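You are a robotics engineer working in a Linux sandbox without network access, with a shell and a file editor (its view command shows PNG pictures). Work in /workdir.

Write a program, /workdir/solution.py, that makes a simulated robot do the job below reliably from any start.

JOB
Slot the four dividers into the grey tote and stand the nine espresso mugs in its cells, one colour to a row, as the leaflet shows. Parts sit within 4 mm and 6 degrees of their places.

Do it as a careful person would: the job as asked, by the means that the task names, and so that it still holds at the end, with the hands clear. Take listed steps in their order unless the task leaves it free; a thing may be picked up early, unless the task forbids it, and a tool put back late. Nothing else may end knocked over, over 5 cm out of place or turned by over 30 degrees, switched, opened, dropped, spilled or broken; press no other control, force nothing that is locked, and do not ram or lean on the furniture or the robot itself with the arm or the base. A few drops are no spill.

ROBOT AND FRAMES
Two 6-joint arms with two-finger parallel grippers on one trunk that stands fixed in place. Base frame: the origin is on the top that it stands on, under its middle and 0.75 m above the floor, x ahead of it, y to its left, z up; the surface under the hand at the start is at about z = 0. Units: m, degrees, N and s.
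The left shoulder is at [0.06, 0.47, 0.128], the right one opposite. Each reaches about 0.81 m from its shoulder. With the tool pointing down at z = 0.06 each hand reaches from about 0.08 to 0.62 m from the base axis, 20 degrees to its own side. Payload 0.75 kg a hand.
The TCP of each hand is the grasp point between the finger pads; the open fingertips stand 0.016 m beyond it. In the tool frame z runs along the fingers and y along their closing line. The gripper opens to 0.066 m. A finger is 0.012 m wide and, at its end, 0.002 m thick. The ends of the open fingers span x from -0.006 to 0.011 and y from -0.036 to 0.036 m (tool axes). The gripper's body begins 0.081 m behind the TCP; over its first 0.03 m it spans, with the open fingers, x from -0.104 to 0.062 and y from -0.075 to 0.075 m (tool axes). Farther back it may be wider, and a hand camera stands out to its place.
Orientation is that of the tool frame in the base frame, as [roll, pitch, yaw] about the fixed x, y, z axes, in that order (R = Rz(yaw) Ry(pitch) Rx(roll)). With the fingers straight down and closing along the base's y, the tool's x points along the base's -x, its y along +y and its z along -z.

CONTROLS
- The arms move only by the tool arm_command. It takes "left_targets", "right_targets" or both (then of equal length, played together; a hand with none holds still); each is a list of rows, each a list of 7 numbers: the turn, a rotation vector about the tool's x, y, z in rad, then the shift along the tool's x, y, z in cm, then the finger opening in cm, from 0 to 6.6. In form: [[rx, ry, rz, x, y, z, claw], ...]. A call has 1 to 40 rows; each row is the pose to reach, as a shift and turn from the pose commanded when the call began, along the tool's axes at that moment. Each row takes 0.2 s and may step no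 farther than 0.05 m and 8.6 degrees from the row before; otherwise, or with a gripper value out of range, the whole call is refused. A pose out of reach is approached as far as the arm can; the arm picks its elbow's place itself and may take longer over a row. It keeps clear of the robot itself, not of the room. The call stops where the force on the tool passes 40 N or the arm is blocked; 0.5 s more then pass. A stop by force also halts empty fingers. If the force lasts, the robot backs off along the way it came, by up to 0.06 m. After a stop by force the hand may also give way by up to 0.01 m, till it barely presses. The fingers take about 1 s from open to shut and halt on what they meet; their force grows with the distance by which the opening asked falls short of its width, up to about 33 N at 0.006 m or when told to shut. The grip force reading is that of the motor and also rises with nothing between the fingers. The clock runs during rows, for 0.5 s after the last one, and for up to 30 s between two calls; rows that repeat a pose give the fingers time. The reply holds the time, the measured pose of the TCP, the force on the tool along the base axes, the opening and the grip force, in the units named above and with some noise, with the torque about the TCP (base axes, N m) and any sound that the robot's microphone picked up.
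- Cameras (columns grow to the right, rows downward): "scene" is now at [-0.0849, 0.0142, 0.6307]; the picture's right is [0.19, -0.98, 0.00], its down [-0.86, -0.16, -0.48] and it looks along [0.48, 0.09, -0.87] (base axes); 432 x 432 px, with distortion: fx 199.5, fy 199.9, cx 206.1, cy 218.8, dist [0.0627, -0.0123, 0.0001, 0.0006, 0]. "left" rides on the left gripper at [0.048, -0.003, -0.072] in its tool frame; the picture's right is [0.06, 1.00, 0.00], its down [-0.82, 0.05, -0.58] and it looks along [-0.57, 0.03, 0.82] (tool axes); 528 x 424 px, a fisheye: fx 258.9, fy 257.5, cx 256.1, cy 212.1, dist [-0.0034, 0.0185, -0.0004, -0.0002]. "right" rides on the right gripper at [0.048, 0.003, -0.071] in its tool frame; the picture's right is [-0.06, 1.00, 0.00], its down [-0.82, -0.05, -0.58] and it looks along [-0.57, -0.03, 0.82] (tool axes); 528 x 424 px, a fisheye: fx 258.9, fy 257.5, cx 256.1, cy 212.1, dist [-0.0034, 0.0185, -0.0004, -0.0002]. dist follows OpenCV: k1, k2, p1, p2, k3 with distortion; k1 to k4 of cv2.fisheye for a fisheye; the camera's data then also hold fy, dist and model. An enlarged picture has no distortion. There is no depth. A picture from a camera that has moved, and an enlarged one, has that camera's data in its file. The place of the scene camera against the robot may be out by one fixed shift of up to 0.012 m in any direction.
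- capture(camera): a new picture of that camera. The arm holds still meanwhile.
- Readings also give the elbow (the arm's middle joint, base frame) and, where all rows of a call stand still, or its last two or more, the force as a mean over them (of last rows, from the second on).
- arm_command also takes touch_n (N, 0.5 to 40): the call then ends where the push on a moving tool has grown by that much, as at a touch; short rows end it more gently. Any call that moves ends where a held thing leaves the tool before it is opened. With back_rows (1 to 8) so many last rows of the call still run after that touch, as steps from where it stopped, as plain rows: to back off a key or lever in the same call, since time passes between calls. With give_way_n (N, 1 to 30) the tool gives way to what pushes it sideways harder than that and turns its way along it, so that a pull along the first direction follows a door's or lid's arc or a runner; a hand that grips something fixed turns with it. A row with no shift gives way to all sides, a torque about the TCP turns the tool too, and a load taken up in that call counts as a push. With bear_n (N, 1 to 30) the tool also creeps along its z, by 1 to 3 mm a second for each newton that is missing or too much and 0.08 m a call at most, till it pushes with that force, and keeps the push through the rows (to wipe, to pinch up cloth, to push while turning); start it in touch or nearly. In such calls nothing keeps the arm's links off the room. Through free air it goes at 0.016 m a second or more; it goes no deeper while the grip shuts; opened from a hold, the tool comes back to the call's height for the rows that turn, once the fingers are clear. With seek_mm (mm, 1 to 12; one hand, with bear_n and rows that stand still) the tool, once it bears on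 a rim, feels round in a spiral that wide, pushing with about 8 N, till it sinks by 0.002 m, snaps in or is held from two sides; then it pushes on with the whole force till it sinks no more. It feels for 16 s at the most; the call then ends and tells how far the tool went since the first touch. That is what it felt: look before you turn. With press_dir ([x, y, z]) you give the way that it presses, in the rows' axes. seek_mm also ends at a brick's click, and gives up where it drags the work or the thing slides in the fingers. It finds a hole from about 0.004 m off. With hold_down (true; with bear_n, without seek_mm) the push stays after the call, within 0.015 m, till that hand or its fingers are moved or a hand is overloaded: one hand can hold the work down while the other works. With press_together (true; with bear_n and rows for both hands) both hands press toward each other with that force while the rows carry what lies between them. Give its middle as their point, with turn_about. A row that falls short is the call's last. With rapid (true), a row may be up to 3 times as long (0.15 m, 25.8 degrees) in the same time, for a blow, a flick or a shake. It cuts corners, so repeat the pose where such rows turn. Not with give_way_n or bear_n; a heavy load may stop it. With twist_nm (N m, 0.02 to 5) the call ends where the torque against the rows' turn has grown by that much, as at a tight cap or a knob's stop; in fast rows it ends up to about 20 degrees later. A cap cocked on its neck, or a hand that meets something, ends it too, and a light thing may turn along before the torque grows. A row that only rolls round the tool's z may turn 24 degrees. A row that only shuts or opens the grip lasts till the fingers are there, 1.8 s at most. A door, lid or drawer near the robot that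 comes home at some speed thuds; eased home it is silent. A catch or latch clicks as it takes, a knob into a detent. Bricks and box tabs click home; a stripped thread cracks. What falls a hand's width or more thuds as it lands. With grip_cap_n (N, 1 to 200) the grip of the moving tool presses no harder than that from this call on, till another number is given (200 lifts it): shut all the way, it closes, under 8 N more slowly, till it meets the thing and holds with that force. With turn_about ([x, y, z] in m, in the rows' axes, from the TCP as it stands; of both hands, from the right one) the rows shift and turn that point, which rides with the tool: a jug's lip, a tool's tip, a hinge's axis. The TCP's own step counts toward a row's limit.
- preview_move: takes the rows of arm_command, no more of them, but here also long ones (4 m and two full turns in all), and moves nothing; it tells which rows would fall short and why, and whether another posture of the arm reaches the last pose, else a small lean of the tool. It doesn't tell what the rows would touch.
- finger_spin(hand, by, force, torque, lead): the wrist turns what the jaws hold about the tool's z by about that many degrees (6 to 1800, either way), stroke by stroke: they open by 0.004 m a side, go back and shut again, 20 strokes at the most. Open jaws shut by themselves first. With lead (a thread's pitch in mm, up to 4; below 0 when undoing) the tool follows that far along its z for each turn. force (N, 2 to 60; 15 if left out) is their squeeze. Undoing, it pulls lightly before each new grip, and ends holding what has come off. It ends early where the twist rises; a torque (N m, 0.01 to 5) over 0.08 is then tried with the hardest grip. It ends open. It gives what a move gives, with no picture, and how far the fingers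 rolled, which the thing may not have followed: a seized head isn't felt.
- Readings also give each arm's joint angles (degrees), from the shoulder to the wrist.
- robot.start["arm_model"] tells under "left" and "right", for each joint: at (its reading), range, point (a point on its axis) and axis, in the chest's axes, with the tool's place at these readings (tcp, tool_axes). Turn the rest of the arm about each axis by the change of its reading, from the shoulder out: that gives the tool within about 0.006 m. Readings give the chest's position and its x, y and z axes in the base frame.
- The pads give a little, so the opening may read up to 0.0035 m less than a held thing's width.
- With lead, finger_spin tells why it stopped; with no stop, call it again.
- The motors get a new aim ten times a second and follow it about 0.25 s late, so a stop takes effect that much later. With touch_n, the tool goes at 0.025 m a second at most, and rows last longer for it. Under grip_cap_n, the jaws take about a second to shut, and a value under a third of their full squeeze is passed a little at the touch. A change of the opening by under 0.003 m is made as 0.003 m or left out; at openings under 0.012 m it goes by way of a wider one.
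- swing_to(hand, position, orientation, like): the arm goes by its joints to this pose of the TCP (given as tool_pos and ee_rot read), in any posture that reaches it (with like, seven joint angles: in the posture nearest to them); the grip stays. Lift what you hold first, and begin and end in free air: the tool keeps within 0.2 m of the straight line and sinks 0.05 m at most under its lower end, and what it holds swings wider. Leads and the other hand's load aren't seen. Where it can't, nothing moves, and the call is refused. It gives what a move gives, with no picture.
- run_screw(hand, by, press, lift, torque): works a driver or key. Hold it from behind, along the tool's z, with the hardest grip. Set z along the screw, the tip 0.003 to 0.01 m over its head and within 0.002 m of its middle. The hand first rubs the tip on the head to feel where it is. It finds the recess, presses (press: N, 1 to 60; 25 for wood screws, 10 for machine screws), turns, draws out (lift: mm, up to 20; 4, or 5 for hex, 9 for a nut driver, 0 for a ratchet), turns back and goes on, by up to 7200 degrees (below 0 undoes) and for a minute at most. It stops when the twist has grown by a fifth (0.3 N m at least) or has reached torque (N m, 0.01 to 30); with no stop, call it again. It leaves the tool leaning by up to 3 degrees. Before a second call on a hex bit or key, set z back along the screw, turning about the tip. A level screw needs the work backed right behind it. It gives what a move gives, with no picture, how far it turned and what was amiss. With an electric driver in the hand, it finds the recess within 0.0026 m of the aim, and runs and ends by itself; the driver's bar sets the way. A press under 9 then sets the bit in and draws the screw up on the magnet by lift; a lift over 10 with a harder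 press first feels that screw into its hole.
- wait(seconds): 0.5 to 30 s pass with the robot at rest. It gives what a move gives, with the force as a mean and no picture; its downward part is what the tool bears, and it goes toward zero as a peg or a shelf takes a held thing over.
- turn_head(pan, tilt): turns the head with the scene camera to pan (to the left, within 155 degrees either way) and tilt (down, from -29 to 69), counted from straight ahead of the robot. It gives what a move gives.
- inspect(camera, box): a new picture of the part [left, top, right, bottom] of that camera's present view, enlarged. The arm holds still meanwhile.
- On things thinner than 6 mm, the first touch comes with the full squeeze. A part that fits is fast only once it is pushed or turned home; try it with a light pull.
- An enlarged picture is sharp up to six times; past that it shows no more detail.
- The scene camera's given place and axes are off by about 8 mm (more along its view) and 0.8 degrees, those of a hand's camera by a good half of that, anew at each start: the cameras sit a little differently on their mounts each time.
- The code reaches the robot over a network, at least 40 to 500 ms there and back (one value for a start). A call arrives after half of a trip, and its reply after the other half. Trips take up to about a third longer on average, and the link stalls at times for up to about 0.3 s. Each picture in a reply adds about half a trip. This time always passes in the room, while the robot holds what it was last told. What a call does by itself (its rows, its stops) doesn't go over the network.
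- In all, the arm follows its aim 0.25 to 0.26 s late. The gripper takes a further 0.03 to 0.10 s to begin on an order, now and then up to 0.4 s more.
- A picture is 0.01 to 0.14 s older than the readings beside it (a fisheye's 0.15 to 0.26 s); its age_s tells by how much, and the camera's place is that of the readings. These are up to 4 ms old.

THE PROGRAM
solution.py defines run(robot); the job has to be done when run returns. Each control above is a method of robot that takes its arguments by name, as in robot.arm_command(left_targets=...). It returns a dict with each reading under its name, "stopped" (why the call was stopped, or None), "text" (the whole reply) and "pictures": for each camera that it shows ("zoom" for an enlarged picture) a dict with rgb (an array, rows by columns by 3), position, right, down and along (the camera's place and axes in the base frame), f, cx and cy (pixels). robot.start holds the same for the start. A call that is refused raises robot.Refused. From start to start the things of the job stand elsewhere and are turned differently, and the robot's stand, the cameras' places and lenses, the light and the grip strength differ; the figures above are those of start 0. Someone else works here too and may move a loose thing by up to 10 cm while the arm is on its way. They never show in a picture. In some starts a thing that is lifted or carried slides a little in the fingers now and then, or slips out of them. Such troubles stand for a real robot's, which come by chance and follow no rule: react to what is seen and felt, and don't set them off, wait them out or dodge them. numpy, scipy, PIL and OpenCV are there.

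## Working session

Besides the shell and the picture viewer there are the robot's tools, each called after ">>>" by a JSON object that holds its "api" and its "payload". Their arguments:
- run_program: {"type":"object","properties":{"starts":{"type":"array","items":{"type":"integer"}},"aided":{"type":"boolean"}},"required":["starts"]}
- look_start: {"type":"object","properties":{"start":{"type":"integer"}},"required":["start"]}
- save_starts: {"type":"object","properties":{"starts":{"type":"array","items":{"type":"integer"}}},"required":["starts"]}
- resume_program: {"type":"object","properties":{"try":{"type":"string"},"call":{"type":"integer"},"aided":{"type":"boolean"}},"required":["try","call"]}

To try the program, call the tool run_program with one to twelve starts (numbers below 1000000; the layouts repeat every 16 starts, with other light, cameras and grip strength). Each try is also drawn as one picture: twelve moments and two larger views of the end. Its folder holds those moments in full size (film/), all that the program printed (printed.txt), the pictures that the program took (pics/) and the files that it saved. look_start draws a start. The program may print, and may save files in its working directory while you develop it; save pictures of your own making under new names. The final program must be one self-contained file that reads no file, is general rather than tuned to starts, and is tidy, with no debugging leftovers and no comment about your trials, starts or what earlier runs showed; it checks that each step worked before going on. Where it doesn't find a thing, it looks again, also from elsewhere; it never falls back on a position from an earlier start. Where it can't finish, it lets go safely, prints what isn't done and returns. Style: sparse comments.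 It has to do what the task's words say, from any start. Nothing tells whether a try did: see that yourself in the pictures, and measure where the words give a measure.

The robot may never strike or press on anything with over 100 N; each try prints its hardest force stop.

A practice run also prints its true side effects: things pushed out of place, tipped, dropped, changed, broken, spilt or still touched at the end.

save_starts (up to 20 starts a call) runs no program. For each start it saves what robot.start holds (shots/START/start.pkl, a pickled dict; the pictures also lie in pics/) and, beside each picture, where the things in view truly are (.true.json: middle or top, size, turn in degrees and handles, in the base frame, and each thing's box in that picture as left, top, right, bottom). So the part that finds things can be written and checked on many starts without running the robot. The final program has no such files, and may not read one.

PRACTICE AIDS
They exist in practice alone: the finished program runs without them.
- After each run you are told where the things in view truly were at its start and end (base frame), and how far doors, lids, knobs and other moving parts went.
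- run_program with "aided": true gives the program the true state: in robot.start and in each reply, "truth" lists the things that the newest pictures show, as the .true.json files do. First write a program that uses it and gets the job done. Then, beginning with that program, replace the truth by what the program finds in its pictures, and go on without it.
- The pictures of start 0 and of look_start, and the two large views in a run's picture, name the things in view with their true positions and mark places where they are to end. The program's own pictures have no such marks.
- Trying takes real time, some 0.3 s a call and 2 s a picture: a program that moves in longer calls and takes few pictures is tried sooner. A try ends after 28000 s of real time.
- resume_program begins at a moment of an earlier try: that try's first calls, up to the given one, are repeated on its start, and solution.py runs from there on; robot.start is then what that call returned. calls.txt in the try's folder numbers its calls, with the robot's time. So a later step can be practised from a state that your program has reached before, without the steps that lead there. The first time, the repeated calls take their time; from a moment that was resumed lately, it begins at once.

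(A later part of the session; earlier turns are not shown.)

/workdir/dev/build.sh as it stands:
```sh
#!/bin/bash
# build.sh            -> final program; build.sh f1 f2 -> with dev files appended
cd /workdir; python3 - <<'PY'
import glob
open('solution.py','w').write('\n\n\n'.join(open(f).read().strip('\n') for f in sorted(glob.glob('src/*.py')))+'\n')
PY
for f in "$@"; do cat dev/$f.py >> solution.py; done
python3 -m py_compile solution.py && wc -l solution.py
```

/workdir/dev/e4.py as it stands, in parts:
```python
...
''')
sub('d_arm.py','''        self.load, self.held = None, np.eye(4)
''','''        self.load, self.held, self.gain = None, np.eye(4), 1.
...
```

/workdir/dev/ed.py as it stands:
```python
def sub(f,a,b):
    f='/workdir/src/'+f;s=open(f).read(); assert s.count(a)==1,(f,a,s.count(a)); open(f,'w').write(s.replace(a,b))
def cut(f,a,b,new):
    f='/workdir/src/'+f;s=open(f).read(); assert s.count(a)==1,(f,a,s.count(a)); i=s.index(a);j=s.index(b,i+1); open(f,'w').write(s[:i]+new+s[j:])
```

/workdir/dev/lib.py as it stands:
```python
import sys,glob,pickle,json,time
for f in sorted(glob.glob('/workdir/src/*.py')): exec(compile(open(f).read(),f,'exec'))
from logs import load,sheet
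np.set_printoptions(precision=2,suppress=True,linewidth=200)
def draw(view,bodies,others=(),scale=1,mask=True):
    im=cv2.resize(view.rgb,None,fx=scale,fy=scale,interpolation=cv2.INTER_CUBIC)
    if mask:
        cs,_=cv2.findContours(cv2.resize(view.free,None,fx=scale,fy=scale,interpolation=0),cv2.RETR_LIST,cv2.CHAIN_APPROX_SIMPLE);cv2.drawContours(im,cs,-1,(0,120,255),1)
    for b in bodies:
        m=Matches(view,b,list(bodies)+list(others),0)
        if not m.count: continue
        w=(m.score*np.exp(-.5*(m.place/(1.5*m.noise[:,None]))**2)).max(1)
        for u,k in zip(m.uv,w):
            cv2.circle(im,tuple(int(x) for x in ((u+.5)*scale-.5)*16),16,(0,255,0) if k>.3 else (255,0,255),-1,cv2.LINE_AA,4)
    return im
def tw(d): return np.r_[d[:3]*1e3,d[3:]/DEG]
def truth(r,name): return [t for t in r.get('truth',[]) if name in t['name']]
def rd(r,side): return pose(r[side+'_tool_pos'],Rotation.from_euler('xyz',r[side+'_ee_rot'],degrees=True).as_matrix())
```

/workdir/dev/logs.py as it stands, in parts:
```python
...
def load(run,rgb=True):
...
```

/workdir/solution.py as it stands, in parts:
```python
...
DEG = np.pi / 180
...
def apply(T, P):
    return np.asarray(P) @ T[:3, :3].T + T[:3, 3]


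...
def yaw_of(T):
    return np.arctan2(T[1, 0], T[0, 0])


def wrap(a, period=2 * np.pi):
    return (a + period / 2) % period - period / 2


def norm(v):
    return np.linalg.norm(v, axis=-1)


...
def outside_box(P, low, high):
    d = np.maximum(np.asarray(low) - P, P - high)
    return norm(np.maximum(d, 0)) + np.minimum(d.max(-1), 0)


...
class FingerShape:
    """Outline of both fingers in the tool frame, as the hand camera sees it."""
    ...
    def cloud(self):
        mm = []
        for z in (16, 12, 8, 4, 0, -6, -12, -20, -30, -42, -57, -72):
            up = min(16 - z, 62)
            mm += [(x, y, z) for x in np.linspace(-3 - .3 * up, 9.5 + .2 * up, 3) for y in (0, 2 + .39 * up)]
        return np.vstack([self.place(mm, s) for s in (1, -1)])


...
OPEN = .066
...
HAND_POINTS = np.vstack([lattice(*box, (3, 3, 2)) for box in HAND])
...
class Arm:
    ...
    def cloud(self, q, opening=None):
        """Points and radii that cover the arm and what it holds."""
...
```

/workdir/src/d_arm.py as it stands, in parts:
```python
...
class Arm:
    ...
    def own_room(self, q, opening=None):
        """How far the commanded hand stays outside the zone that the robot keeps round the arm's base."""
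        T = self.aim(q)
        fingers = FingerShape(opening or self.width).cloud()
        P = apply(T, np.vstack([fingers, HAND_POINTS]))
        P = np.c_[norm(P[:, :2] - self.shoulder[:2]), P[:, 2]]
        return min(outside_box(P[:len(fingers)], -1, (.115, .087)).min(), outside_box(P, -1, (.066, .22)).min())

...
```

```bash
cd /workdir/dev && cp final_v1.py ../solution.py && cat > zonefit.py <<'EOF'
from lib import *
import pickle
out,sh=pickle.load(open('/workdir/runs/033_start0/zone.pkl','rb'))
F=FingerShape(OPEN).cloud()
def room(T,a=(.115,.087),b=(.066,.22)):
    P=apply(T,np.vstack([F,HAND_POINTS]));P=np.c_[norm(P[:,:2]-sh[:2]),P[:,2]]
    return outside_box(P[:len(F)],-1,a).min(), outside_box(P,-1,b).min()
rows=[]
for i in range(0,len(out),6):
    g=out[i:i+6]
    bl=[T for T,b,_ in g if b]; fr=[T for T,b,t in g if not b and 'short' not in t]
    if not bl or not fr: continue
    T=max(bl,key=lambda T:norm((T[:3,3]-sh)[:2])); d=T[:3,3]-sh
    phi=np.arctan2(d[1],d[0])/DEG
    P=apply(T,F);k=np.argmin(norm(P[:,:2]-sh[:2])+(P[:,2]>.087));p=P[k]-sh*[1,1,0]
    rows.append((phi,wrap(yaw_of(T)-np.pi-phi*DEG)/DEG,np.arcsin(T[2,0])/DEG,T[2,3]*1e3,norm(d[:2])*1e3,*np.array(room(T))*1e3,np.arctan2(p[1],p[0])/DEG))
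R=np.array(rows);m=R[:,5:7].min(1)
np.set_printoptions(precision=0,suppress=True,linewidth=200)
print(len(R));
for phi in np.unique(R[:,0].round()):
    s=R[:,0].round()==phi; print(phi,'model room at last blocked: pct',np.percentile(m[s],[0,25,50,75,100]))
print(R[np.argsort(-m)[:16]])
pickle.dump(out,open('/workdir/tmp/z.pkl','wb'))
EOF
python3 zonefit.py
```

```text
204
-100.0 model room at last blocked: pct [-35.  -4.  -1.  -0.   3.]
-75.0 model room at last blocked: pct [-32. -10.  -8.  -5.  -3.]
-45.0 model room at last blocked: pct [-35.  -3.  -0.   1.   4.]
-15.0 model room at last blocked: pct [-29.  -9.  -4.  -2.   2.]
15.0 model room at last blocked: pct [-39.  -6.  -1.   1.   4.]
45.0 model room at last blocked: pct [-46.  -4.  -0.   2.   6.]
[[  45.  129.  -22.   59.  159.    6.   29.   32.]
 [ -45. -115.  -22.   58.  165.    4.   31.  -38.]
 [  15.    4.   31.   59.  133.    4.   40.   31.]
 [  45.  -42.   12.   58.  157.    3.   33.   31.]
 [ -45.   32.   22.   68.  147.    3.   34.  -34.]
 [  45.  139.  -12.   63.  153.    3.    6.   30.]
 [  45. -100.    0.   60.  169.    3.   26.   43.]
 [  15.   15.   31.   56.  139.    3.   42.   30.]
 [ -45.   56.    0.   60.  167.    3.   17.  -38.]
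 [-100.  110.  -31.   56.  163.    3.   35. -108.]
 [  45.   84.  -12.   60.  171.    3.   29.   36.]
 [  45.   77.  -31.   64.  177.    3.   32.   36.]
 [  45.   88.  -31.   75.  165.    2.   24.   34.]
 [  45. -109.   31.   72.  171.    2.   22.   43.]
 [  45.  122.   22.   58.  181.    2.   14.   43.]
 [  15.   55.   31.   61.  157.    2.   45.   27.]]
```

```bash
cd /workdir/dev && cat > zonefit2.py <<'EOF'
from lib import *
import pickle
out,sh=pickle.load(open('/workdir/runs/033_start0/zone.pkl','rb'))
F=FingerShape(OPEN).cloud()
im=np.full((700,600,3),255,np.uint8)
px=lambda p:(int(200+(p[0]-sh[0])*2200),int(300-(p[1]-sh[1])*2200))
for T,b,t in out:
    if b or 'short' in t: continue
    P=apply(T,F)
    for p in P[P[:,2]<.08]: cv2.circle(im,px(p),1,(0,150,0),-1)
for i in range(0,len(out),6):
    g=out[i:i+6];bl=[T for T,b,_ in g if b]
    if not bl: continue
    T=max(bl,key=lambda T:norm((T[:3,3]-sh)[:2]));P=apply(T,F);P=P[P[:,2]<.087]
    cv2.circle(im,px(P[np.argmin(norm(P[:,:2]-sh[:2]))]),2,(0,0,255),-1)
cv2.circle(im,px(sh),int(.115*2200),(255,0,0),1);cv2.circle(im,px(sh),3,(0,0,0),-1)
cv2.imwrite('/workdir/tmp/a.png',im)
EOF
python3 zonefit2.py
```

```text
(no output)
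```

View /workdir/tmp/a.png

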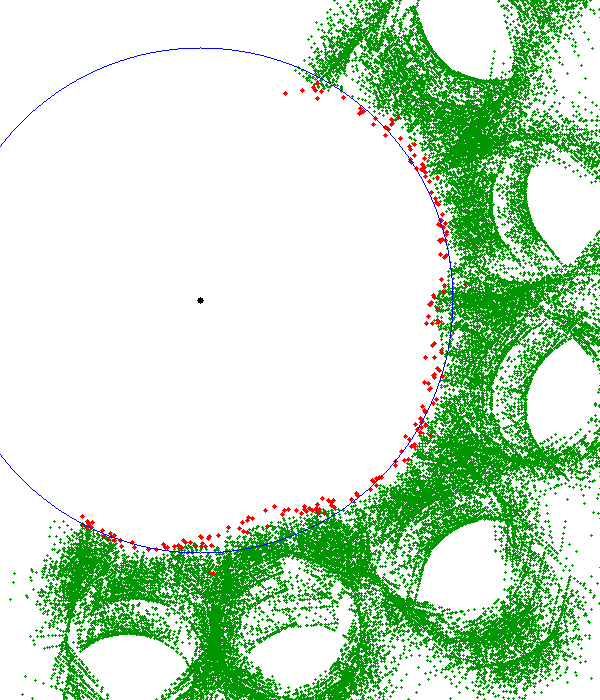

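```bash
cd /workdir/dev && cat tplan.py | head -50; cat lib.py | head -12; (time python3 tplan.py $(seq 0 15) > ../tmp/plan_old.txt 2>&1) 2>&1 | grep real; tail -3 ../tmp/plan_old.txt | cut -c1-250
```

```text
from lib import *
class R:
    def __init__(s,st): s.start=st
def world(i,seed):
    st=pickle.load(open(f'../shots/{i}/start.pkl','rb'));tr=json.load(open(f'../shots/{i}/pics/000_scene.true.json'))['things']
    j=Job(R(st));w=j.world;rng=np.random.default_rng(seed*100+i)
    w.leaflet=Body(flat(.54,-.02,0),shape=LeafletShape())
    for t in tr:
        n=t['name'];c=np.array(t['centre']);y=t.get('yaw',0)*DEG
        if n=='grey tote': w.tote=Body(flat(*c[:2],0,y),shape=ToteShape())
        elif 'leaflet' in n: w.leaflet=Body(flat(c[0]-.0965,c[1],0,y+np.pi/2),shape=LeafletShape())
        elif 'divider' in n: w.parts.append(Part(flat(*c[:2],RACK_TOP,y),n.split()[0]))
        elif 'mug' in n: w.parts.append(Part(flat(*(c[:2]-.0085*np.array([np.cos(y),np.sin(y)])),MUG_H,y),n.split()[0]))
    if seed:
        for a in j.arms: a.error[6:8]=rng.normal(size=2)*[.012,.01]
        mugs=[p for p in w.parts if not p.board]
        for m in rng.choice(mugs,3,replace=False):
            for _ in range(50):
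                T=flat(*(m.T[:3,3]+np.r_[rng.uniform(-.08,.08,2),0]),yaw_of(m.T)+rng.normal()*.5)
                if room_at(apply(T,m.shape.hull),w.things(m)).min()>.01 and not w.in_tote(T[:3,3]) and norm(T[:2,3])>.11 and min(norm((T[:3,3]-a.shoulder)[:2]) for a in j.arms)>.16: m.reset(T);break
    return j,w
for arg in sys.argv[1:]:
    i,seed=map(int,(arg+':0').split(':')[:2])
    j,w=world(i,seed)
    out=[];t0=time.time()
    j.search=lambda k:None
    for kind,_ in STEPS:
        for n in range(12):
            if not j.open_places(kind): break
            try: k,c=j.next_carry(kind,j.open_places(kind))
            except Trouble as e: out.append(f'{kind}:FAIL'+str([(p.T[:2,3]*1e3).round().tolist() for p in w.loose(kind)]));break
            g=c.grip;final=c.spot is None
            if not c.part.board: out.append('%s%s%s'%(c.part.kind[0],'*' if k is None else k,'' if final else '>')+('' if final or k is not None else '(%.0f,%.0f)'%tuple(c.spot[:2,3]*1e3)))
            c.part.reset(w.tote.T@c.seat if final else c.spot)
            j.filled={a:p for a,p in j.filled.items() if p is not c.part}
            if final: c.part.seat=c.seat;j.filled[kind,k]=c.part
        else: out.append('LOOP')
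    print(arg,' '.join(out),'%.0fs'%(time.time()-t0),flush=True)
import sys,glob,pickle,json,time
for f in sorted(glob.glob('/workdir/src/*.py')): exec(compile(open(f).read(),f,'exec'))
from logs import load,sheet
np.set_printoptions(precision=2,suppress=True,linewidth=200)
def draw(view,bodies,others=(),scale=1,mask=True):
    im=cv2.resize(view.rgb,None,fx=scale,fy=scale,interpolation=cv2.INTER_CUBIC)
    if mask:
        cs,_=cv2.findContours(cv2.resize(view.free,None,fx=scale,fy=scale,interpolation=0),cv2.RETR_LIST,cv2.CHAIN_APPROX_SIMPLE);cv2.drawContours(im,cs,-1,(0,120,255),1)
    for b in bodies:
        m=Matches(view,b,list(bodies)+list(others),0)
        if not m.count: continue
        w=(m.score*np.exp(-.5*(m.place/(1.5*m.noise[:,None]))**2)).max(1)
real	4m47.987s
13 b0 b1 b2> b2 y0> y0 y1 y2 r0 r1 r2 14s
14 b0 b1 b2> b2 y0 y1 y2> y2 r0 r1 r2 18s
15 b0 b1> b1 b2 y0> y0 y1 y2> y2 r0> r0 r1 r2 17s
```

```bash
cd /workdir/dev && python3 - <<'EOF'
from ed import *
sub('d_arm.py',"P = np.c_[norm(P[:, :2] - self.shoulder[:2]), P[:, 2]]","P = np.c_[norm((P - self.shoulder - X * .005)[:, :2]), P[:, 2]]")
EOF
export OMP_NUM_THREADS=1 OPENBLAS_NUM_THREADS=1; (python3 tplan.py $(seq 0 7) > ../tmp/p1.txt 2>&1 & python3 tplan.py $(seq 8 15) > ../tmp/p2.txt 2>&1; wait); cat ../tmp/p1.txt ../tmp/p2.txt > ../tmp/plan_new.txt; diff <(sed 's/ [0-9]*s$//' ../tmp/plan_old.txt) <(sed 's/ [0-9]*s$//' ../tmp/plan_new.txt); grep -c FAIL ../tmp/plan_new.txt; grep '^6 ' ../tmp/plan_new.txt; cd ..; dev/build.sh logwrap
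```

```text
0
6 b0 b1 b2 y0 y1> y1 y2 r0 r1 r2 18s
2044 solution.py
```

>>> {"api": "run_program", "payload": {"starts": [1078,3014,3004,3005,3006,3007,3008,3009,3013,3017,3020,3023], "aided": true}}

```text
start 1078: the program ran to its end; ended at 924 s after 629 calls; force stops 0; side effects: none; picture: runs/034_start1078/film.png
truly, at the start (base frame, m): grey tote middle [0.326, 0.028, 0.028], turned -88.0 degrees; long divider middle [0.32, -0.191, 0.028], turned 0.0 degrees; short divider middle [0.32, -0.155, 0.028], turned 0.0 degrees; long divider middle [0.32, -0.263, 0.028], turned 0.0 degrees; short divider middle [0.32, -0.227, 0.028], turned 0.0 degrees; blue espresso mug middle [0.322, 0.303, 0.03], turned -52.0 degrees; blue espresso mug middle [0.1, 0.277, 0.03], turned 112.0 degrees; blue espresso mug middle [0.514, 0.316, 0.03], turned 78.0 degrees; yellow espresso mug middle [0.187, 0.388, 0.03], turned -150.0 degrees; yellow espresso mug middle [0.215, 0.499, 0.03], turned 40.0 degrees; yellow espresso mug middle [0.324, 0.215, 0.03], turned -37.0 degrees; red espresso mug middle [0.415, 0.214, 0.03], turned -42.0 degrees; red espresso mug middle [0.423, 0.339, 0.03], turned 3.0 degrees; red espresso mug middle [0.075, 0.101, 0.03], turned 144.0 degrees; red ink valve middle [0.427, -0.395, 0.046], turned to 0.0 degrees (shut 0.0, open 90.0); pink hose plug middle [0.356, -0.453, 0.006], turned 179.0 degrees
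truly, at the end (base frame, m): grey tote middle [0.327, 0.028, 0.028], turned -87.0 degrees; long divider middle [0.364, 0.03, 0.029], turned -87.0 degrees; short divider middle [0.325, 0.068, 0.029], turned 3.0 degrees; long divider middle [0.29, 0.026, 0.029], turned -87.0 degrees; short divider middle [0.329, -0.011, 0.029], turned 3.0 degrees; blue espresso mug middle [0.406, -0.051, 0.036], turned -48.0 degrees; blue espresso mug middle [0.404, 0.028, 0.036], turned -48.0 degrees; blue espresso mug middle [0.399, 0.108, 0.036], turned -48.0 degrees; yellow espresso mug middle [0.329, 0.026, 0.036], turned -48.0 degrees; yellow espresso mug middle [0.325, 0.105, 0.036], turned -48.0 degrees; yellow espresso mug middle [0.333, -0.055, 0.036], turned -48.0 degrees; red espresso mug middle [0.259, -0.058, 0.036], turned -47.0 degrees; red espresso mug middle [0.252, 0.102, 0.036], turned -48.0 degrees; red espresso mug middle [0.254, 0.023, 0.036], turned -48.0 degrees; address label middle [0.228, 0.725, 0.075], turned -90.0 degrees; blue hose plug middle [0.276, -0.453, 0.006], turned 179.0 degrees
truly, parts that move: red ink valve turns from 0 (shut) to 90 (open) degrees: 0 at the start, 0 to 0 on the way, 0 at the end
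done | calls 629 pics 289 t 924 real 1395

start 3014: the program ran to its end; ended at 866 s after 651 calls; force stops 0; side effects: none; picture: runs/034_start3014/film.png
truly, at the start (base frame, m): grey tote middle [0.326, 0.028, 0.028], turned -88.0 degrees; long divider middle [0.32, -0.191, 0.028], turned 0.0 degrees; short divider middle [0.32, -0.155, 0.028], turned 0.0 degrees; long divider middle [0.32, -0.263, 0.028], turned 0.0 degrees; short divider middle [0.32, -0.227, 0.028], turned 0.0 degrees; blue espresso mug middle [0.322, 0.303, 0.03], turned -52.0 degrees; blue espresso mug middle [0.1, 0.277, 0.03], turned 112.0 degrees; blue espresso mug middle [0.514, 0.316, 0.03], turned 78.0 degrees; yellow espresso mug middle [0.187, 0.388, 0.03], turned -150.0 degrees; yellow espresso mug middle [0.215, 0.499, 0.03], turned 40.0 degrees; yellow espresso mug middle [0.324, 0.215, 0.03], turned -37.0 degrees; red espresso mug middle [0.415, 0.214, 0.03], turned -42.0 degrees; red espresso mug middle [0.423, 0.339, 0.03], turned 3.0 degrees; red espresso mug middle [0.075, 0.101, 0.03], turned 144.0 degrees; red ink valve middle [0.427, -0.395, 0.046], turned to 0.0 degrees (shut 0.0, open 90.0); pink hose plug middle [0.356, -0.453, 0.006], turned 179.0 degrees
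truly, at the end (base frame, m): grey tote middle [0.325, 0.026, 0.028], turned -87.0 degrees; long divider middle [0.363, 0.028, 0.029], turned -87.0 degrees; short divider middle [0.324, 0.066, 0.029], turned 3.0 degrees; long divider middle [0.289, 0.025, 0.029], turned -87.0 degrees; short divider middle [0.327, -0.014, 0.029], turned 3.0 degrees; blue espresso mug middle [0.405, -0.053, 0.036], turned -48.0 degrees; blue espresso mug middle [0.401, 0.027, 0.036], turned -49.0 degrees; blue espresso mug middle [0.397, 0.108, 0.036], turned -48.0 degrees; yellow espresso mug middle [0.327, 0.023, 0.036], turned -48.0 degrees; yellow espresso mug middle [0.324, 0.103, 0.036], turned -48.0 degrees; yellow espresso mug middle [0.331, -0.056, 0.036], turned -48.0 degrees; red espresso mug middle [0.257, -0.06, 0.036], turned -47.0 degrees; red espresso mug middle [0.249, 0.1, 0.036], turned -48.0 degrees; red espresso mug middle [0.253, 0.021, 0.036], turned -48.0 degrees; address label middle [0.228, 0.725, 0.075], turned -90.0 degrees; blue hose plug middle [0.276, -0.453, 0.006], turned 179.0 degrees
truly, parts that move: red ink valve turns from 0 (shut) to 90 (open) degrees: 0 at the start, 0 to 0 on the way, 0 at the end
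done | calls 651 pics 290 t 866 real 1353

start 3004: the program ran to its end; ended at 1354 s after 857 calls; force stops 0; side effects: none; picture: runs/034_start3004/film.png
truly, at the start (base frame, m): grey tote middle [0.359, -0.032, 0.028], turned -10.0 degrees; long divider middle [0.37, -0.241, 0.028], turned 0.0 degrees; short divider middle [0.37, -0.205, 0.028], turned 0.0 degrees; long divider middle [0.37, -0.313, 0.028], turned 0.0 degrees; short divider middle [0.37, -0.277, 0.028], turned 0.0 degrees; blue espresso mug middle [0.171, 0.166, 0.03], turned -134.0 degrees; blue espresso mug middle [0.278, 0.195, 0.03], turned -49.0 degrees; blue espresso mug middle [0.54, 0.433, 0.03], turned -35.0 degrees; yellow espresso mug middle [0.409, 0.472, 0.03], turned 109.0 degrees; yellow espresso mug middle [0.595, 0.284, 0.03], turned -115.0 degrees; yellow espresso mug middle [0.374, 0.165, 0.03], turned -37.0 degrees; red espresso mug middle [0.465, 0.164, 0.03], turned -42.0 degrees; red espresso mug middle [0.444, 0.311, 0.03], turned -14.0 degrees; red espresso mug middle [0.28, 0.358, 0.03], turned -7.0 degrees; tote leaflet middle [0.625, -0.029, 0.133], turned -90.0 degrees
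truly, at the end (base frame, m): grey tote middle [0.358, -0.034, 0.028], turned -10.0 degrees; long divider middle [0.365, 0.003, 0.029], turned -10.0 degrees; short divider middle [0.319, -0.027, 0.029], turned 80.0 degrees; long divider middle [0.352, -0.07, 0.029], turned -10.0 degrees; short divider middle [0.398, -0.04, 0.029], turned 80.0 degrees; blue espresso mug middle [0.453, 0.027, 0.036], turned 30.0 degrees; blue espresso mug middle [0.375, 0.041, 0.036], turned 30.0 degrees; blue espresso mug middle [0.295, 0.055, 0.036], turned 30.0 degrees; yellow espresso mug middle [0.44, -0.046, 0.036], turned 30.0 degrees; yellow espresso mug middle [0.283, -0.019, 0.036], turned 30.0 degrees; yellow espresso mug middle [0.361, -0.033, 0.036], turned 29.0 degrees; red espresso mug middle [0.27, -0.091, 0.036], turned 30.0 degrees; red espresso mug middle [0.428, -0.119, 0.036], turned 30.0 degrees; red espresso mug middle [0.349, -0.105, 0.036], turned 30.0 degrees; address label middle [0.278, 0.675, 0.075], turned -90.0 degrees; label feeder middle [0.321, 0.675, 0.038], turned -90.0 degrees
truly, parts that move: red ink valve turns from 0 (shut) to 90 (open) degrees: 0 at the start, 0 to 0 on the way, 0 at the end
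done | calls 857 pics 346 t 1354 real 1680

start 3005: the program ran to its end; ended at 910 s after 657 calls; force stops 0; side effects: none; picture: runs/034_start3005/film.png
truly, at the start (base frame, m): grey tote middle [0.368, -0.043, 0.028], turned -87.0 degrees; long divider middle [0.37, -0.241, 0.028], turned 0.0 degrees; short divider middle [0.37, -0.205, 0.028], turned 0.0 degrees; long divider middle [0.37, -0.313, 0.028], turned 0.0 degrees; short divider middle [0.37, -0.277, 0.028], turned 0.0 degrees; blue espresso mug middle [0.372, 0.253, 0.03], turned -52.0 degrees; blue espresso mug middle [0.178, 0.067, 0.03], turned -52.0 degrees; blue espresso mug middle [0.636, 0.314, 0.03], turned 141.0 degrees; yellow espresso mug middle [0.08, 0.265, 0.03], turned -158.0 degrees; yellow espresso mug middle [0.478, 0.289, 0.03], turned 19.0 degrees; yellow espresso mug middle [0.074, 0.167, 0.03], turned -97.0 degrees; red espresso mug middle [0.441, 0.15, 0.03], turned -43.0 degrees; red espresso mug middle [0.279, 0.363, 0.03], turned -41.0 degrees; red espresso mug middle [0.267, 0.206, 0.03], turned -57.0 degrees; tote leaflet middle [0.63, -0.015, 0.133], turned -89.0 degrees; red ink valve middle [0.477, -0.445, 0.046], turned to 0.0 degrees (shut 0.0, open 90.0)
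truly, at the end (base frame, m): grey tote middle [0.368, -0.043, 0.028], turned -87.0 degrees; long divider middle [0.405, -0.04, 0.029], turned -87.0 degrees; short divider middle [0.366, -0.003, 0.029], turned 3.0 degrees; long divider middle [0.332, -0.045, 0.029], turned -87.0 degrees; short divider middle [0.371, -0.082, 0.029], turned 3.0 degrees; blue espresso mug middle [0.444, -0.041, 0.036], turned -48.0 degrees; blue espresso mug middle [0.45, -0.12, 0.036], turned -48.0 degrees; blue espresso mug middle [0.44, 0.039, 0.036], turned -47.0 degrees; yellow espresso mug middle [0.371, -0.045, 0.036], turned -47.0 degrees; yellow espresso mug middle [0.376, -0.126, 0.036], turned -47.0 degrees; yellow espresso mug middle [0.366, 0.035, 0.036], turned -48.0 degrees; red espresso mug middle [0.302, -0.129, 0.036], turned -47.0 degrees; red espresso mug middle [0.291, 0.031, 0.036], turned -48.0 degrees; red espresso mug middle [0.297, -0.05, 0.036], turned -47.0 degrees; address label middle [0.278, 0.675, 0.075], turned -90.0 degrees; label feeder middle [0.321, 0.675, 0.038], turned -90.0 degrees
truly, parts that move: red ink valve turns from 0 (shut) to 90 (open) degrees: 0 at the start, 0 to 0 on the way, 0 at the end
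done | calls 657 pics 286 t 910 real 1325

start 3006: the program ran to its end; ended at 918 s after 664 calls; force stops 0; side effects: none; picture: runs/034_start3006/film.png
truly, at the start (base frame, m): grey tote middle [0.382, -0.027, 0.028], turned -92.0 degrees; long divider middle [0.37, -0.241, 0.028], turned 0.0 degrees; short divider middle [0.37, -0.205, 0.028], turned 0.0 degrees; long divider middle [0.37, -0.313, 0.028], turned 0.0 degrees; short divider middle [0.37, -0.277, 0.028], turned 0.0 degrees; blue espresso mug middle [0.109, 0.316, 0.03], turned -52.0 degrees; blue espresso mug middle [0.179, 0.059, 0.03], turned -174.0 degrees; blue espresso mug middle [0.458, 0.287, 0.03], turned -75.0 degrees; yellow espresso mug middle [0.287, 0.413, 0.03], turned 18.0 degrees; yellow espresso mug middle [0.637, 0.269, 0.03], turned 69.0 degrees; yellow espresso mug middle [0.371, 0.168, 0.03], turned -37.0 degrees; red espresso mug middle [0.466, 0.18, 0.03], turned -41.0 degrees; red espresso mug middle [0.346, 0.306, 0.03], turned -10.0 degrees; red espresso mug middle [0.26, 0.201, 0.03], turned 8.0 degrees; tote leaflet middle [0.634, -0.02, 0.133], turned -90.0 degrees; red ink valve middle [0.477, -0.445, 0.046], turned to 0.0 degrees (shut 0.0, open 90.0)
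truly, at the end (base frame, m): grey tote middle [0.382, -0.027, 0.028], turned -92.0 degrees; long divider middle [0.419, -0.028, 0.029], turned -92.0 degrees; short divider middle [0.384, 0.013, 0.029], turned -2.0 degrees; long divider middle [0.345, -0.026, 0.029], turned -92.0 degrees; short divider middle [0.382, -0.066, 0.029], turned -2.0 degrees; blue espresso mug middle [0.46, 0.049, 0.036], turned -52.0 degrees; blue espresso mug middle [0.456, -0.111, 0.036], turned -53.0 degrees; blue espresso mug middle [0.458, -0.032, 0.036], turned -52.0 degrees; yellow espresso mug middle [0.384, -0.03, 0.036], turned -52.0 degrees; yellow espresso mug middle [0.387, 0.05, 0.036], turned -52.0 degrees; yellow espresso mug middle [0.381, -0.11, 0.036], turned -52.0 degrees; red espresso mug middle [0.307, -0.107, 0.036], turned -52.0 degrees; red espresso mug middle [0.313, 0.053, 0.036], turned -53.0 degrees; red espresso mug middle [0.311, -0.027, 0.036], turned -52.0 degrees; address label middle [0.278, 0.675, 0.075], turned -90.0 degrees; label feeder middle [0.321, 0.675, 0.038], turned -90.0 degrees
truly, parts that move: red ink valve turns from 0 (shut) to 90 (open) degrees: 0 at the start, 0 to 0 on the way, 0 at the end
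[337] fetch: the blue part is not where it was
done | calls 664 pics 307 t 918 real 1332

start 3007: the program ran to its end; ended at 1115 s after 718 calls; force stops 0; side effects: none; picture: runs/034_start3007/film.png
truly, at the start (base frame, m): grey tote middle [0.328, -0.101, 0.028], turned -95.0 degrees; long divider middle [0.32, -0.291, 0.028], turned 0.0 degrees; short divider middle [0.32, -0.255, 0.028], turned 0.0 degrees; long divider middle [0.32, -0.363, 0.028], turned 0.0 degrees; short divider middle [0.32, -0.327, 0.028], turned 0.0 degrees; blue espresso mug middle [0.322, 0.203, 0.03], turned -52.0 degrees; blue espresso mug middle [0.112, 0.092, 0.03], turned -148.0 degrees; blue espresso mug middle [0.525, 0.265, 0.03], turned -9.0 degrees; yellow espresso mug middle [0.009, 0.312, 0.03], turned 127.0 degrees; yellow espresso mug middle [0.417, 0.214, 0.03], turned -49.0 degrees; yellow espresso mug middle [0.281, 0.112, 0.03], turned -33.0 degrees; red espresso mug middle [0.413, 0.096, 0.03], turned -29.0 degrees; red espresso mug middle [0.363, 0.321, 0.03], turned 168.0 degrees; red espresso mug middle [0.199, 0.205, 0.03], turned -77.0 degrees; tote leaflet middle [0.579, -0.077, 0.133], turned -90.0 degrees; red ink valve middle [0.427, -0.495, 0.046], turned to 0.0 degrees (shut 0.0, open 90.0)
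truly, at the end (base frame, m): grey tote middle [0.328, -0.101, 0.028], turned -95.0 degrees; long divider middle [0.365, -0.104, 0.029], turned -95.0 degrees; short divider middle [0.332, -0.06, 0.029], turned -5.0 degrees; long divider middle [0.291, -0.097, 0.029], turned -95.0 degrees; short divider middle [0.325, -0.14, 0.029], turned -6.0 degrees; blue espresso mug middle [0.411, -0.031, 0.036], turned -56.0 degrees; blue espresso mug middle [0.395, -0.19, 0.036], turned -56.0 degrees; blue espresso mug middle [0.403, -0.111, 0.036], turned -56.0 degrees; yellow espresso mug middle [0.33, -0.104, 0.036], turned -56.0 degrees; yellow espresso mug middle [0.338, -0.024, 0.036], turned -56.0 degrees; yellow espresso mug middle [0.322, -0.183, 0.036], turned -56.0 degrees; red espresso mug middle [0.248, -0.177, 0.036], turned -56.0 degrees; red espresso mug middle [0.257, -0.096, 0.036], turned -56.0 degrees; red espresso mug middle [0.263, -0.017, 0.036], turned -56.0 degrees; address label middle [0.228, 0.625, 0.075], turned -90.0 degrees; label feeder middle [0.271, 0.625, 0.038], turned -90.0 degrees
truly, parts that move: red ink valve turns from 0 (shut) to 90 (open) degrees: 0 at the start, 0 to 0 on the way, 0 at the end
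done | calls 718 pics 308 t 1115 real 1452

start 3008: the program ran to its end; ended at 1786 s after 1304 calls; force stops 0; side effects: none; picture: runs/034_start3008/film.png
truly, at the start (base frame, m): grey tote middle [0.346, -0.048, 0.028], turned -85.0 degrees; long divider middle [0.37, -0.241, 0.028], turned 0.0 degrees; short divider middle [0.37, -0.205, 0.028], turned 0.0 degrees; long divider middle [0.37, -0.313, 0.028], turned 0.0 degrees; short divider middle [0.37, -0.277, 0.028], turned 0.0 degrees; blue espresso mug middle [0.372, 0.253, 0.03], turned -52.0 degrees; blue espresso mug middle [0.076, 0.335, 0.03], turned -158.0 degrees; blue espresso mug middle [0.613, 0.379, 0.03], turned 33.0 degrees; yellow espresso mug middle [0.239, 0.289, 0.03], turned -169.0 degrees; yellow espresso mug middle [0.465, 0.3, 0.03], turned -53.0 degrees; yellow espresso mug middle [0.374, 0.165, 0.03], turned -37.0 degrees; red espresso mug middle [0.465, 0.164, 0.03], turned -42.0 degrees; red espresso mug middle [0.368, 0.361, 0.03], turned -33.0 degrees; red espresso mug middle [0.158, 0.111, 0.03], turned -6.0 degrees; red ink valve middle [0.477, -0.445, 0.046], turned to 0.0 degrees (shut 0.0, open 90.0); pink hose plug middle [0.406, -0.503, 0.006], turned 179.0 degrees
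truly, at the end (base frame, m): grey tote middle [0.346, -0.048, 0.028], turned -85.0 degrees; long divider middle [0.383, -0.045, 0.029], turned -85.0 degrees; short divider middle [0.343, -0.008, 0.029], turned 5.0 degrees; long divider middle [0.31, -0.051, 0.029], turned -85.0 degrees; short divider middle [0.35, -0.088, 0.029], turned 5.0 degrees; blue espresso mug middle [0.429, -0.125, 0.036], turned -46.0 degrees; blue espresso mug middle [0.076, 0.335, 0.03], turned -158.0 degrees; blue espresso mug middle [0.422, -0.044, 0.036], turned -46.0 degrees; yellow espresso mug middle [0.342, 0.03, 0.036], turned -46.0 degrees; yellow espresso mug middle [0.356, -0.13, 0.036], turned -46.0 degrees; yellow espresso mug middle [0.348, -0.051, 0.036], turned -46.0 degrees; red espresso mug middle [0.276, -0.056, 0.036], turned -45.0 degrees; red espresso mug middle [0.282, -0.136, 0.036], turned -45.0 degrees; red espresso mug middle [0.268, 0.023, 0.036], turned -47.0 degrees; address label middle [0.278, 0.675, 0.075], turned -90.0 degrees; label feeder middle [0.321, 0.675, 0.038], turned -90.0 degrees
truly, parts that move: red ink valve turns from 0 (shut) to 90 (open) degrees: 0 at the start, 0 to 0 on the way, 0 at the end
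[394] next_carry: no blue part can be brought to its place
[417] next_carry: no blue part can be brought to its place
[438] next_carry: no blue part can be brought to its place
[459] next_carry: no blue part can be brought to its place
[480] next_carry: no blue part can be brought to its place
[501] next_carry: no blue part can be brought to its place
[522] next_carry: no blue part can be brought to its place
[543] next_carry: no blue part can be brought to its place
[564] next_carry: no blue part can be brought to its place
[909] next_carry: no blue part can be brought to its place
[930] next_carry: no blue part can be brought to its place
[951] next_carry: no blue part can be brought to its place
[972] next_carry: no blue part can be brought to its place
[993] next_carry: no blue part can be brought to its place
[1014] next_carry: no blue part can be brought to its place
[1035] next_carry: no blue part can be brought to its place
[1056] next_carry: no blue part can be brought to its place
[1077] next_carry: no blue part can be brought to its place
[1110] next_carry: no blue part can be brought to its place
[1131] next_carry: no blue part can be brought to its place
[1152] next_carry: no blue part can be brought to its place
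[1173] next_carry: no blue part can be brought to its place
[1194] next_carry: no blue part can be brought to its place
[1215] next_carry: no blue part can be brought to its place
[1236] next_carry: no blue part can be brought to its place
[1257] next_carry: no blue part can be brought to its place
[1278] next_carry: no blue part can be brought to its place
not done: blue | calls 1304 pics 883 t 1786 real 2435

start 3009: the program ran to its end; ended at 803 s after 653 calls; force stops 0; side effects: none; picture: runs/034_start3009/film.png
truly, at the start (base frame, m): grey tote middle [0.381, -0.031, 0.028], turned -91.0 degrees; long divider middle [0.37, -0.241, 0.028], turned 0.0 degrees; short divider middle [0.37, -0.205, 0.028], turned 0.0 degrees; long divider middle [0.37, -0.313, 0.028], turned 0.0 degrees; short divider middle [0.37, -0.277, 0.028], turned 0.0 degrees; blue espresso mug middle [0.365, 0.254, 0.03], turned -82.0 degrees; blue espresso mug middle [0.17, -0.063, 0.03], turned -74.0 degrees; blue espresso mug middle [0.467, 0.307, 0.03], turned -103.0 degrees; yellow espresso mug middle [0.457, 0.462, 0.03], turned -179.0 degrees; yellow espresso mug middle [0.11, 0.167, 0.03], turned -115.0 degrees; yellow espresso mug middle [0.374, 0.165, 0.03], turned -37.0 degrees; red espresso mug middle [0.465, 0.165, 0.03], turned -42.0 degrees; red espresso mug middle [0.053, 0.279, 0.03], turned 160.0 degrees; red espresso mug middle [0.234, 0.366, 0.03], turned 73.0 degrees; tote leaflet middle [0.629, -0.01, 0.133], turned -89.0 degrees; red ink valve middle [0.477, -0.445, 0.046], turned to 0.0 degrees (shut 0.0, open 90.0)
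truly, at the end (base frame, m): grey tote middle [0.381, -0.031, 0.028], turned -91.0 degrees; long divider middle [0.418, -0.031, 0.029], turned -91.0 degrees; short divider middle [0.382, 0.009, 0.029], turned -1.0 degrees; long divider middle [0.344, -0.03, 0.029], turned -91.0 degrees; short divider middle [0.381, -0.071, 0.029], turned -1.0 degrees; blue espresso mug middle [0.458, -0.036, 0.036], turned -52.0 degrees; blue espresso mug middle [0.455, -0.115, 0.036], turned -52.0 degrees; blue espresso mug middle [0.459, 0.044, 0.036], turned -52.0 degrees; yellow espresso mug middle [0.385, 0.046, 0.036], turned -52.0 degrees; yellow espresso mug middle [0.384, -0.034, 0.036], turned -52.0 degrees; yellow espresso mug middle [0.382, -0.114, 0.036], turned -52.0 degrees; red espresso mug middle [0.308, -0.112, 0.036], turned -52.0 degrees; red espresso mug middle [0.311, 0.048, 0.036], turned -52.0 degrees; red espresso mug middle [0.31, -0.031, 0.036], turned -52.0 degrees; address label middle [0.278, 0.675, 0.075], turned -90.0 degrees; grey hose plug middle [0.286, -0.503, 0.006], turned 179.0 degrees
truly, parts that move: red ink valve turns from 0 (shut) to 90 (open) degrees: 0 at the start, 0 to 0 on the way, 0 at the end
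[551] fetch: the red part is not where it was
done | calls 653 pics 298 t 803 real 1305

start 3013: the program ran to its end; ended at 1122 s after 781 calls; force stops 0; side effects: none; picture: runs/034_start3013/film.png
truly, at the start (base frame, m): grey tote middle [0.379, -0.038, 0.028], turned 11.0 degrees; long divider middle [0.37, -0.241, 0.028], turned 0.0 degrees; short divider middle [0.37, -0.205, 0.028], turned 0.0 degrees; long divider middle [0.37, -0.313, 0.028], turned 0.0 degrees; short divider middle [0.37, -0.277, 0.028], turned 0.0 degrees; blue espresso mug middle [0.13, 0.269, 0.03], turned 138.0 degrees; blue espresso mug middle [0.1, 0.084, 0.03], turned 137.0 degrees; blue espresso mug middle [0.551, 0.436, 0.03], turned -43.0 degrees; yellow espresso mug middle [0.253, 0.453, 0.03], turned 106.0 degrees; yellow espresso mug middle [0.549, 0.286, 0.03], turned 13.0 degrees; yellow espresso mug middle [0.322, 0.174, 0.03], turned -44.0 degrees; red espresso mug middle [0.436, 0.209, 0.03], turned -29.0 degrees; red espresso mug middle [0.432, 0.337, 0.03], turned 16.0 degrees; red espresso mug middle [0.28, 0.337, 0.03], turned 95.0 degrees; tote leaflet middle [0.634, -0.02, 0.133], turned -90.0 degrees; red ink valve middle [0.477, -0.445, 0.046], turned to 0.0 degrees (shut 0.0, open 90.0)
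truly, at the end (base frame, m): grey tote middle [0.379, -0.036, 0.028], turned 10.0 degrees; long divider middle [0.373, 0.0, 0.029], turned 10.0 degrees; short divider middle [0.34, -0.043, 0.029], turned 100.0 degrees; long divider middle [0.386, -0.073, 0.029], turned 10.0 degrees; short divider middle [0.419, -0.029, 0.029], turned 100.0 degrees; blue espresso mug middle [0.368, 0.039, 0.036], turned 50.0 degrees; blue espresso mug middle [0.448, 0.053, 0.036], turned 49.0 degrees; blue espresso mug middle [0.289, 0.025, 0.036], turned 50.0 degrees; yellow espresso mug middle [0.382, -0.034, 0.036], turned 49.0 degrees; yellow espresso mug middle [0.46, -0.02, 0.036], turned 50.0 degrees; yellow espresso mug middle [0.302, -0.048, 0.036], turned 50.0 degrees; red espresso mug middle [0.315, -0.12, 0.036], turned 50.0 degrees; red espresso mug middle [0.394, -0.106, 0.036], turned 49.0 degrees; red espresso mug middle [0.473, -0.092, 0.036], turned 50.0 degrees; address label middle [0.278, 0.675, 0.075], turned -90.0 degrees; label feeder middle [0.321, 0.675, 0.038], turned -90.0 degrees
truly, parts that move: red ink valve turns from 0 (shut) to 90 (open) degrees: 0 at the start, 0 to 0 on the way, 0 at the end
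done | calls 781 pics 325 t 1122 real 1555

start 3017: the program ran to its end; ended at 1054 s after 718 calls; force stops 0; side effects: none; picture: runs/034_start3017/film.png
truly, at the start (base frame, m): grey tote middle [0.339, -0.075, 0.028], turned -93.0 degrees; long divider middle [0.32, -0.291, 0.028], turned 0.0 degrees; short divider middle [0.32, -0.255, 0.028], turned 0.0 degrees; long divider middle [0.32, -0.363, 0.028], turned 0.0 degrees; short divider middle [0.32, -0.327, 0.028], turned 0.0 degrees; blue espresso mug middle [0.276, 0.264, 0.03], turned 24.0 degrees; blue espresso mug middle [0.11, -0.059, 0.03], turned -106.0 degrees; blue espresso mug middle [0.548, 0.309, 0.03], turned -42.0 degrees; yellow espresso mug middle [0.076, 0.312, 0.03], turned -104.0 degrees; yellow espresso mug middle [0.418, 0.248, 0.03], turned -87.0 degrees; yellow espresso mug middle [0.279, 0.141, 0.03], turned -34.0 degrees; red espresso mug middle [0.41, 0.141, 0.03], turned -11.0 degrees; red espresso mug middle [0.371, 0.41, 0.03], turned -133.0 degrees; red espresso mug middle [0.104, 0.124, 0.03], turned -168.0 degrees; tote leaflet middle [0.577, -0.125, 0.133], turned -91.0 degrees; red ink valve middle [0.427, -0.495, 0.046], turned to 0.0 degrees (shut 0.0, open 90.0)
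truly, at the end (base frame, m): grey tote middle [0.339, -0.075, 0.028], turned -93.0 degrees; long divider middle [0.376, -0.077, 0.029], turned -92.0 degrees; short divider middle [0.341, -0.035, 0.029], turned -2.0 degrees; long divider middle [0.303, -0.073, 0.029], turned -92.0 degrees; short divider middle [0.338, -0.115, 0.029], turned -3.0 degrees; blue espresso mug middle [0.416, -0.08, 0.036], turned -53.0 degrees; blue espresso mug middle [0.412, -0.161, 0.036], turned -54.0 degrees; blue espresso mug middle [0.419, 0.0, 0.036], turned -53.0 degrees; yellow espresso mug middle [0.344, 0.001, 0.036], turned -53.0 degrees; yellow espresso mug middle [0.338, -0.158, 0.036], turned -53.0 degrees; yellow espresso mug middle [0.341, -0.077, 0.036], turned -53.0 degrees; red espresso mug middle [0.268, -0.074, 0.036], turned -53.0 degrees; red espresso mug middle [0.271, 0.005, 0.036], turned -53.0 degrees; red espresso mug middle [0.264, -0.154, 0.036], turned -53.0 degrees; address label middle [0.228, 0.625, 0.075], turned -90.0 degrees; label feeder middle [0.271, 0.625, 0.038], turned -90.0 degrees
truly, parts that move: red ink valve turns from 0 (shut) to 90 (open) degrees: 0 at the start, 0 to 0 on the way, 0 at the end
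[539] fetch: the red part is not where it was
done | calls 718 pics 312 t 1054 real 1433

start 3020: the program ran to its end; ended at 1323 s after 892 calls; force stops 0; side effects: none; picture: runs/034_start3020/film.png
truly, at the start (base frame, m): grey tote middle [0.359, -0.032, 0.028], turned -10.0 degrees; long divider middle [0.37, -0.241, 0.028], turned 0.0 degrees; short divider middle [0.37, -0.205, 0.028], turned 0.0 degrees; long divider middle [0.37, -0.313, 0.028], turned 0.0 degrees; short divider middle [0.37, -0.277, 0.028], turned 0.0 degrees; blue espresso mug middle [0.171, 0.166, 0.03], turned -134.0 degrees; blue espresso mug middle [0.278, 0.195, 0.03], turned -49.0 degrees; blue espresso mug middle [0.54, 0.433, 0.03], turned -35.0 degrees; yellow espresso mug middle [0.408, 0.472, 0.03], turned 109.0 degrees; yellow espresso mug middle [0.595, 0.285, 0.03], turned -115.0 degrees; yellow espresso mug middle [0.374, 0.165, 0.03], turned -37.0 degrees; red espresso mug middle [0.465, 0.165, 0.03], turned -42.0 degrees; red espresso mug middle [0.444, 0.312, 0.03], turned -14.0 degrees; red espresso mug middle [0.28, 0.358, 0.03], turned -7.0 degrees; tote leaflet middle [0.625, -0.029, 0.133], turned -90.0 degrees; address label middle [0.278, 0.675, 0.075], turned -90.0 degrees
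truly, at the end (base frame, m): grey tote middle [0.359, -0.032, 0.028], turned -10.0 degrees; long divider middle [0.365, 0.005, 0.029], turned -10.0 degrees; short divider middle [0.319, -0.025, 0.029], turned 80.0 degrees; long divider middle [0.352, -0.068, 0.029], turned -10.0 degrees; short divider middle [0.399, -0.039, 0.029], turned 80.0 degrees; blue espresso mug middle [0.454, 0.029, 0.036], turned 29.0 degrees; blue espresso mug middle [0.374, 0.043, 0.036], turned 30.0 degrees; blue espresso mug middle [0.295, 0.056, 0.036], turned 30.0 degrees; yellow espresso mug middle [0.441, -0.043, 0.036], turned 29.0 degrees; yellow espresso mug middle [0.282, -0.017, 0.036], turned 29.0 degrees; yellow espresso mug middle [0.362, -0.03, 0.036], turned 30.0 degrees; red espresso mug middle [0.269, -0.09, 0.036], turned 30.0 degrees; red espresso mug middle [0.349, -0.102, 0.036], turned 31.0 degrees; red espresso mug middle [0.427, -0.116, 0.036], turned 30.0 degrees; address label middle [0.278, 0.675, 0.075], turned -90.0 degrees; label feeder middle [0.321, 0.675, 0.038], turned -90.0 degrees
truly, parts that move: red ink valve turns from 0 (shut) to 90 (open) degrees: 0 at the start, 0 to 0 on the way, 0 at the end
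[369] fetch: the blue part is not where it was
done | calls 892 pics 373 t 1322 real 1707

start 3023: the program ran to its end; ended at 1040 s after 768 calls; force stops 0; side effects: none; picture: runs/034_start3023/film.png
truly, at the start (base frame, m): grey tote middle [0.328, -0.101, 0.028], turned -95.0 degrees; long divider middle [0.32, -0.291, 0.028], turned 0.0 degrees; short divider middle [0.32, -0.255, 0.028], turned 0.0 degrees; long divider middle [0.32, -0.363, 0.028], turned 0.0 degrees; short divider middle [0.32, -0.327, 0.028], turned 0.0 degrees; blue espresso mug middle [0.322, 0.203, 0.03], turned -52.0 degrees; blue espresso mug middle [0.112, 0.093, 0.03], turned -148.0 degrees; blue espresso mug middle [0.525, 0.265, 0.03], turned -9.0 degrees; yellow espresso mug middle [0.008, 0.312, 0.03], turned 127.0 degrees; yellow espresso mug middle [0.417, 0.214, 0.03], turned -49.0 degrees; yellow espresso mug middle [0.281, 0.112, 0.03], turned -33.0 degrees; red espresso mug middle [0.413, 0.096, 0.03], turned -29.0 degrees; red espresso mug middle [0.363, 0.321, 0.03], turned 168.0 degrees; red espresso mug middle [0.199, 0.205, 0.03], turned -77.0 degrees; tote leaflet middle [0.579, -0.077, 0.133], turned -90.0 degrees; red ink valve middle [0.427, -0.495, 0.046], turned to 0.0 degrees (shut 0.0, open 90.0)
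truly, at the end (base frame, m): grey tote middle [0.328, -0.101, 0.028], turned -95.0 degrees; long divider middle [0.365, -0.105, 0.029], turned -95.0 degrees; short divider middle [0.331, -0.061, 0.029], turned -6.0 degrees; long divider middle [0.291, -0.097, 0.029], turned -95.0 degrees; short divider middle [0.325, -0.141, 0.029], turned -6.0 degrees; blue espresso mug middle [0.411, -0.031, 0.036], turned -56.0 degrees; blue espresso mug middle [0.404, -0.111, 0.036], turned -56.0 degrees; blue espresso mug middle [0.397, -0.191, 0.036], turned -56.0 degrees; yellow espresso mug middle [0.337, -0.024, 0.036], turned -57.0 degrees; yellow espresso mug middle [0.323, -0.184, 0.036], turned -56.0 degrees; yellow espresso mug middle [0.329, -0.104, 0.036], turned -56.0 degrees; red espresso mug middle [0.249, -0.176, 0.036], turned -56.0 degrees; red espresso mug middle [0.255, -0.097, 0.036], turned -57.0 degrees; red espresso mug middle [0.264, -0.017, 0.036], turned -56.0 degrees; address label middle [0.228, 0.625, 0.075], turned -90.0 degrees; label feeder middle [0.271, 0.625, 0.038], turned -90.0 degrees
truly, parts that move: red ink valve turns from 0 (shut) to 90 (open) degrees: 0 at the start, 0 to 0 on the way, 0 at the end
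[235] fetch: the blue part is not where it was
done | calls 768 pics 334 t 1040 real 1437
```

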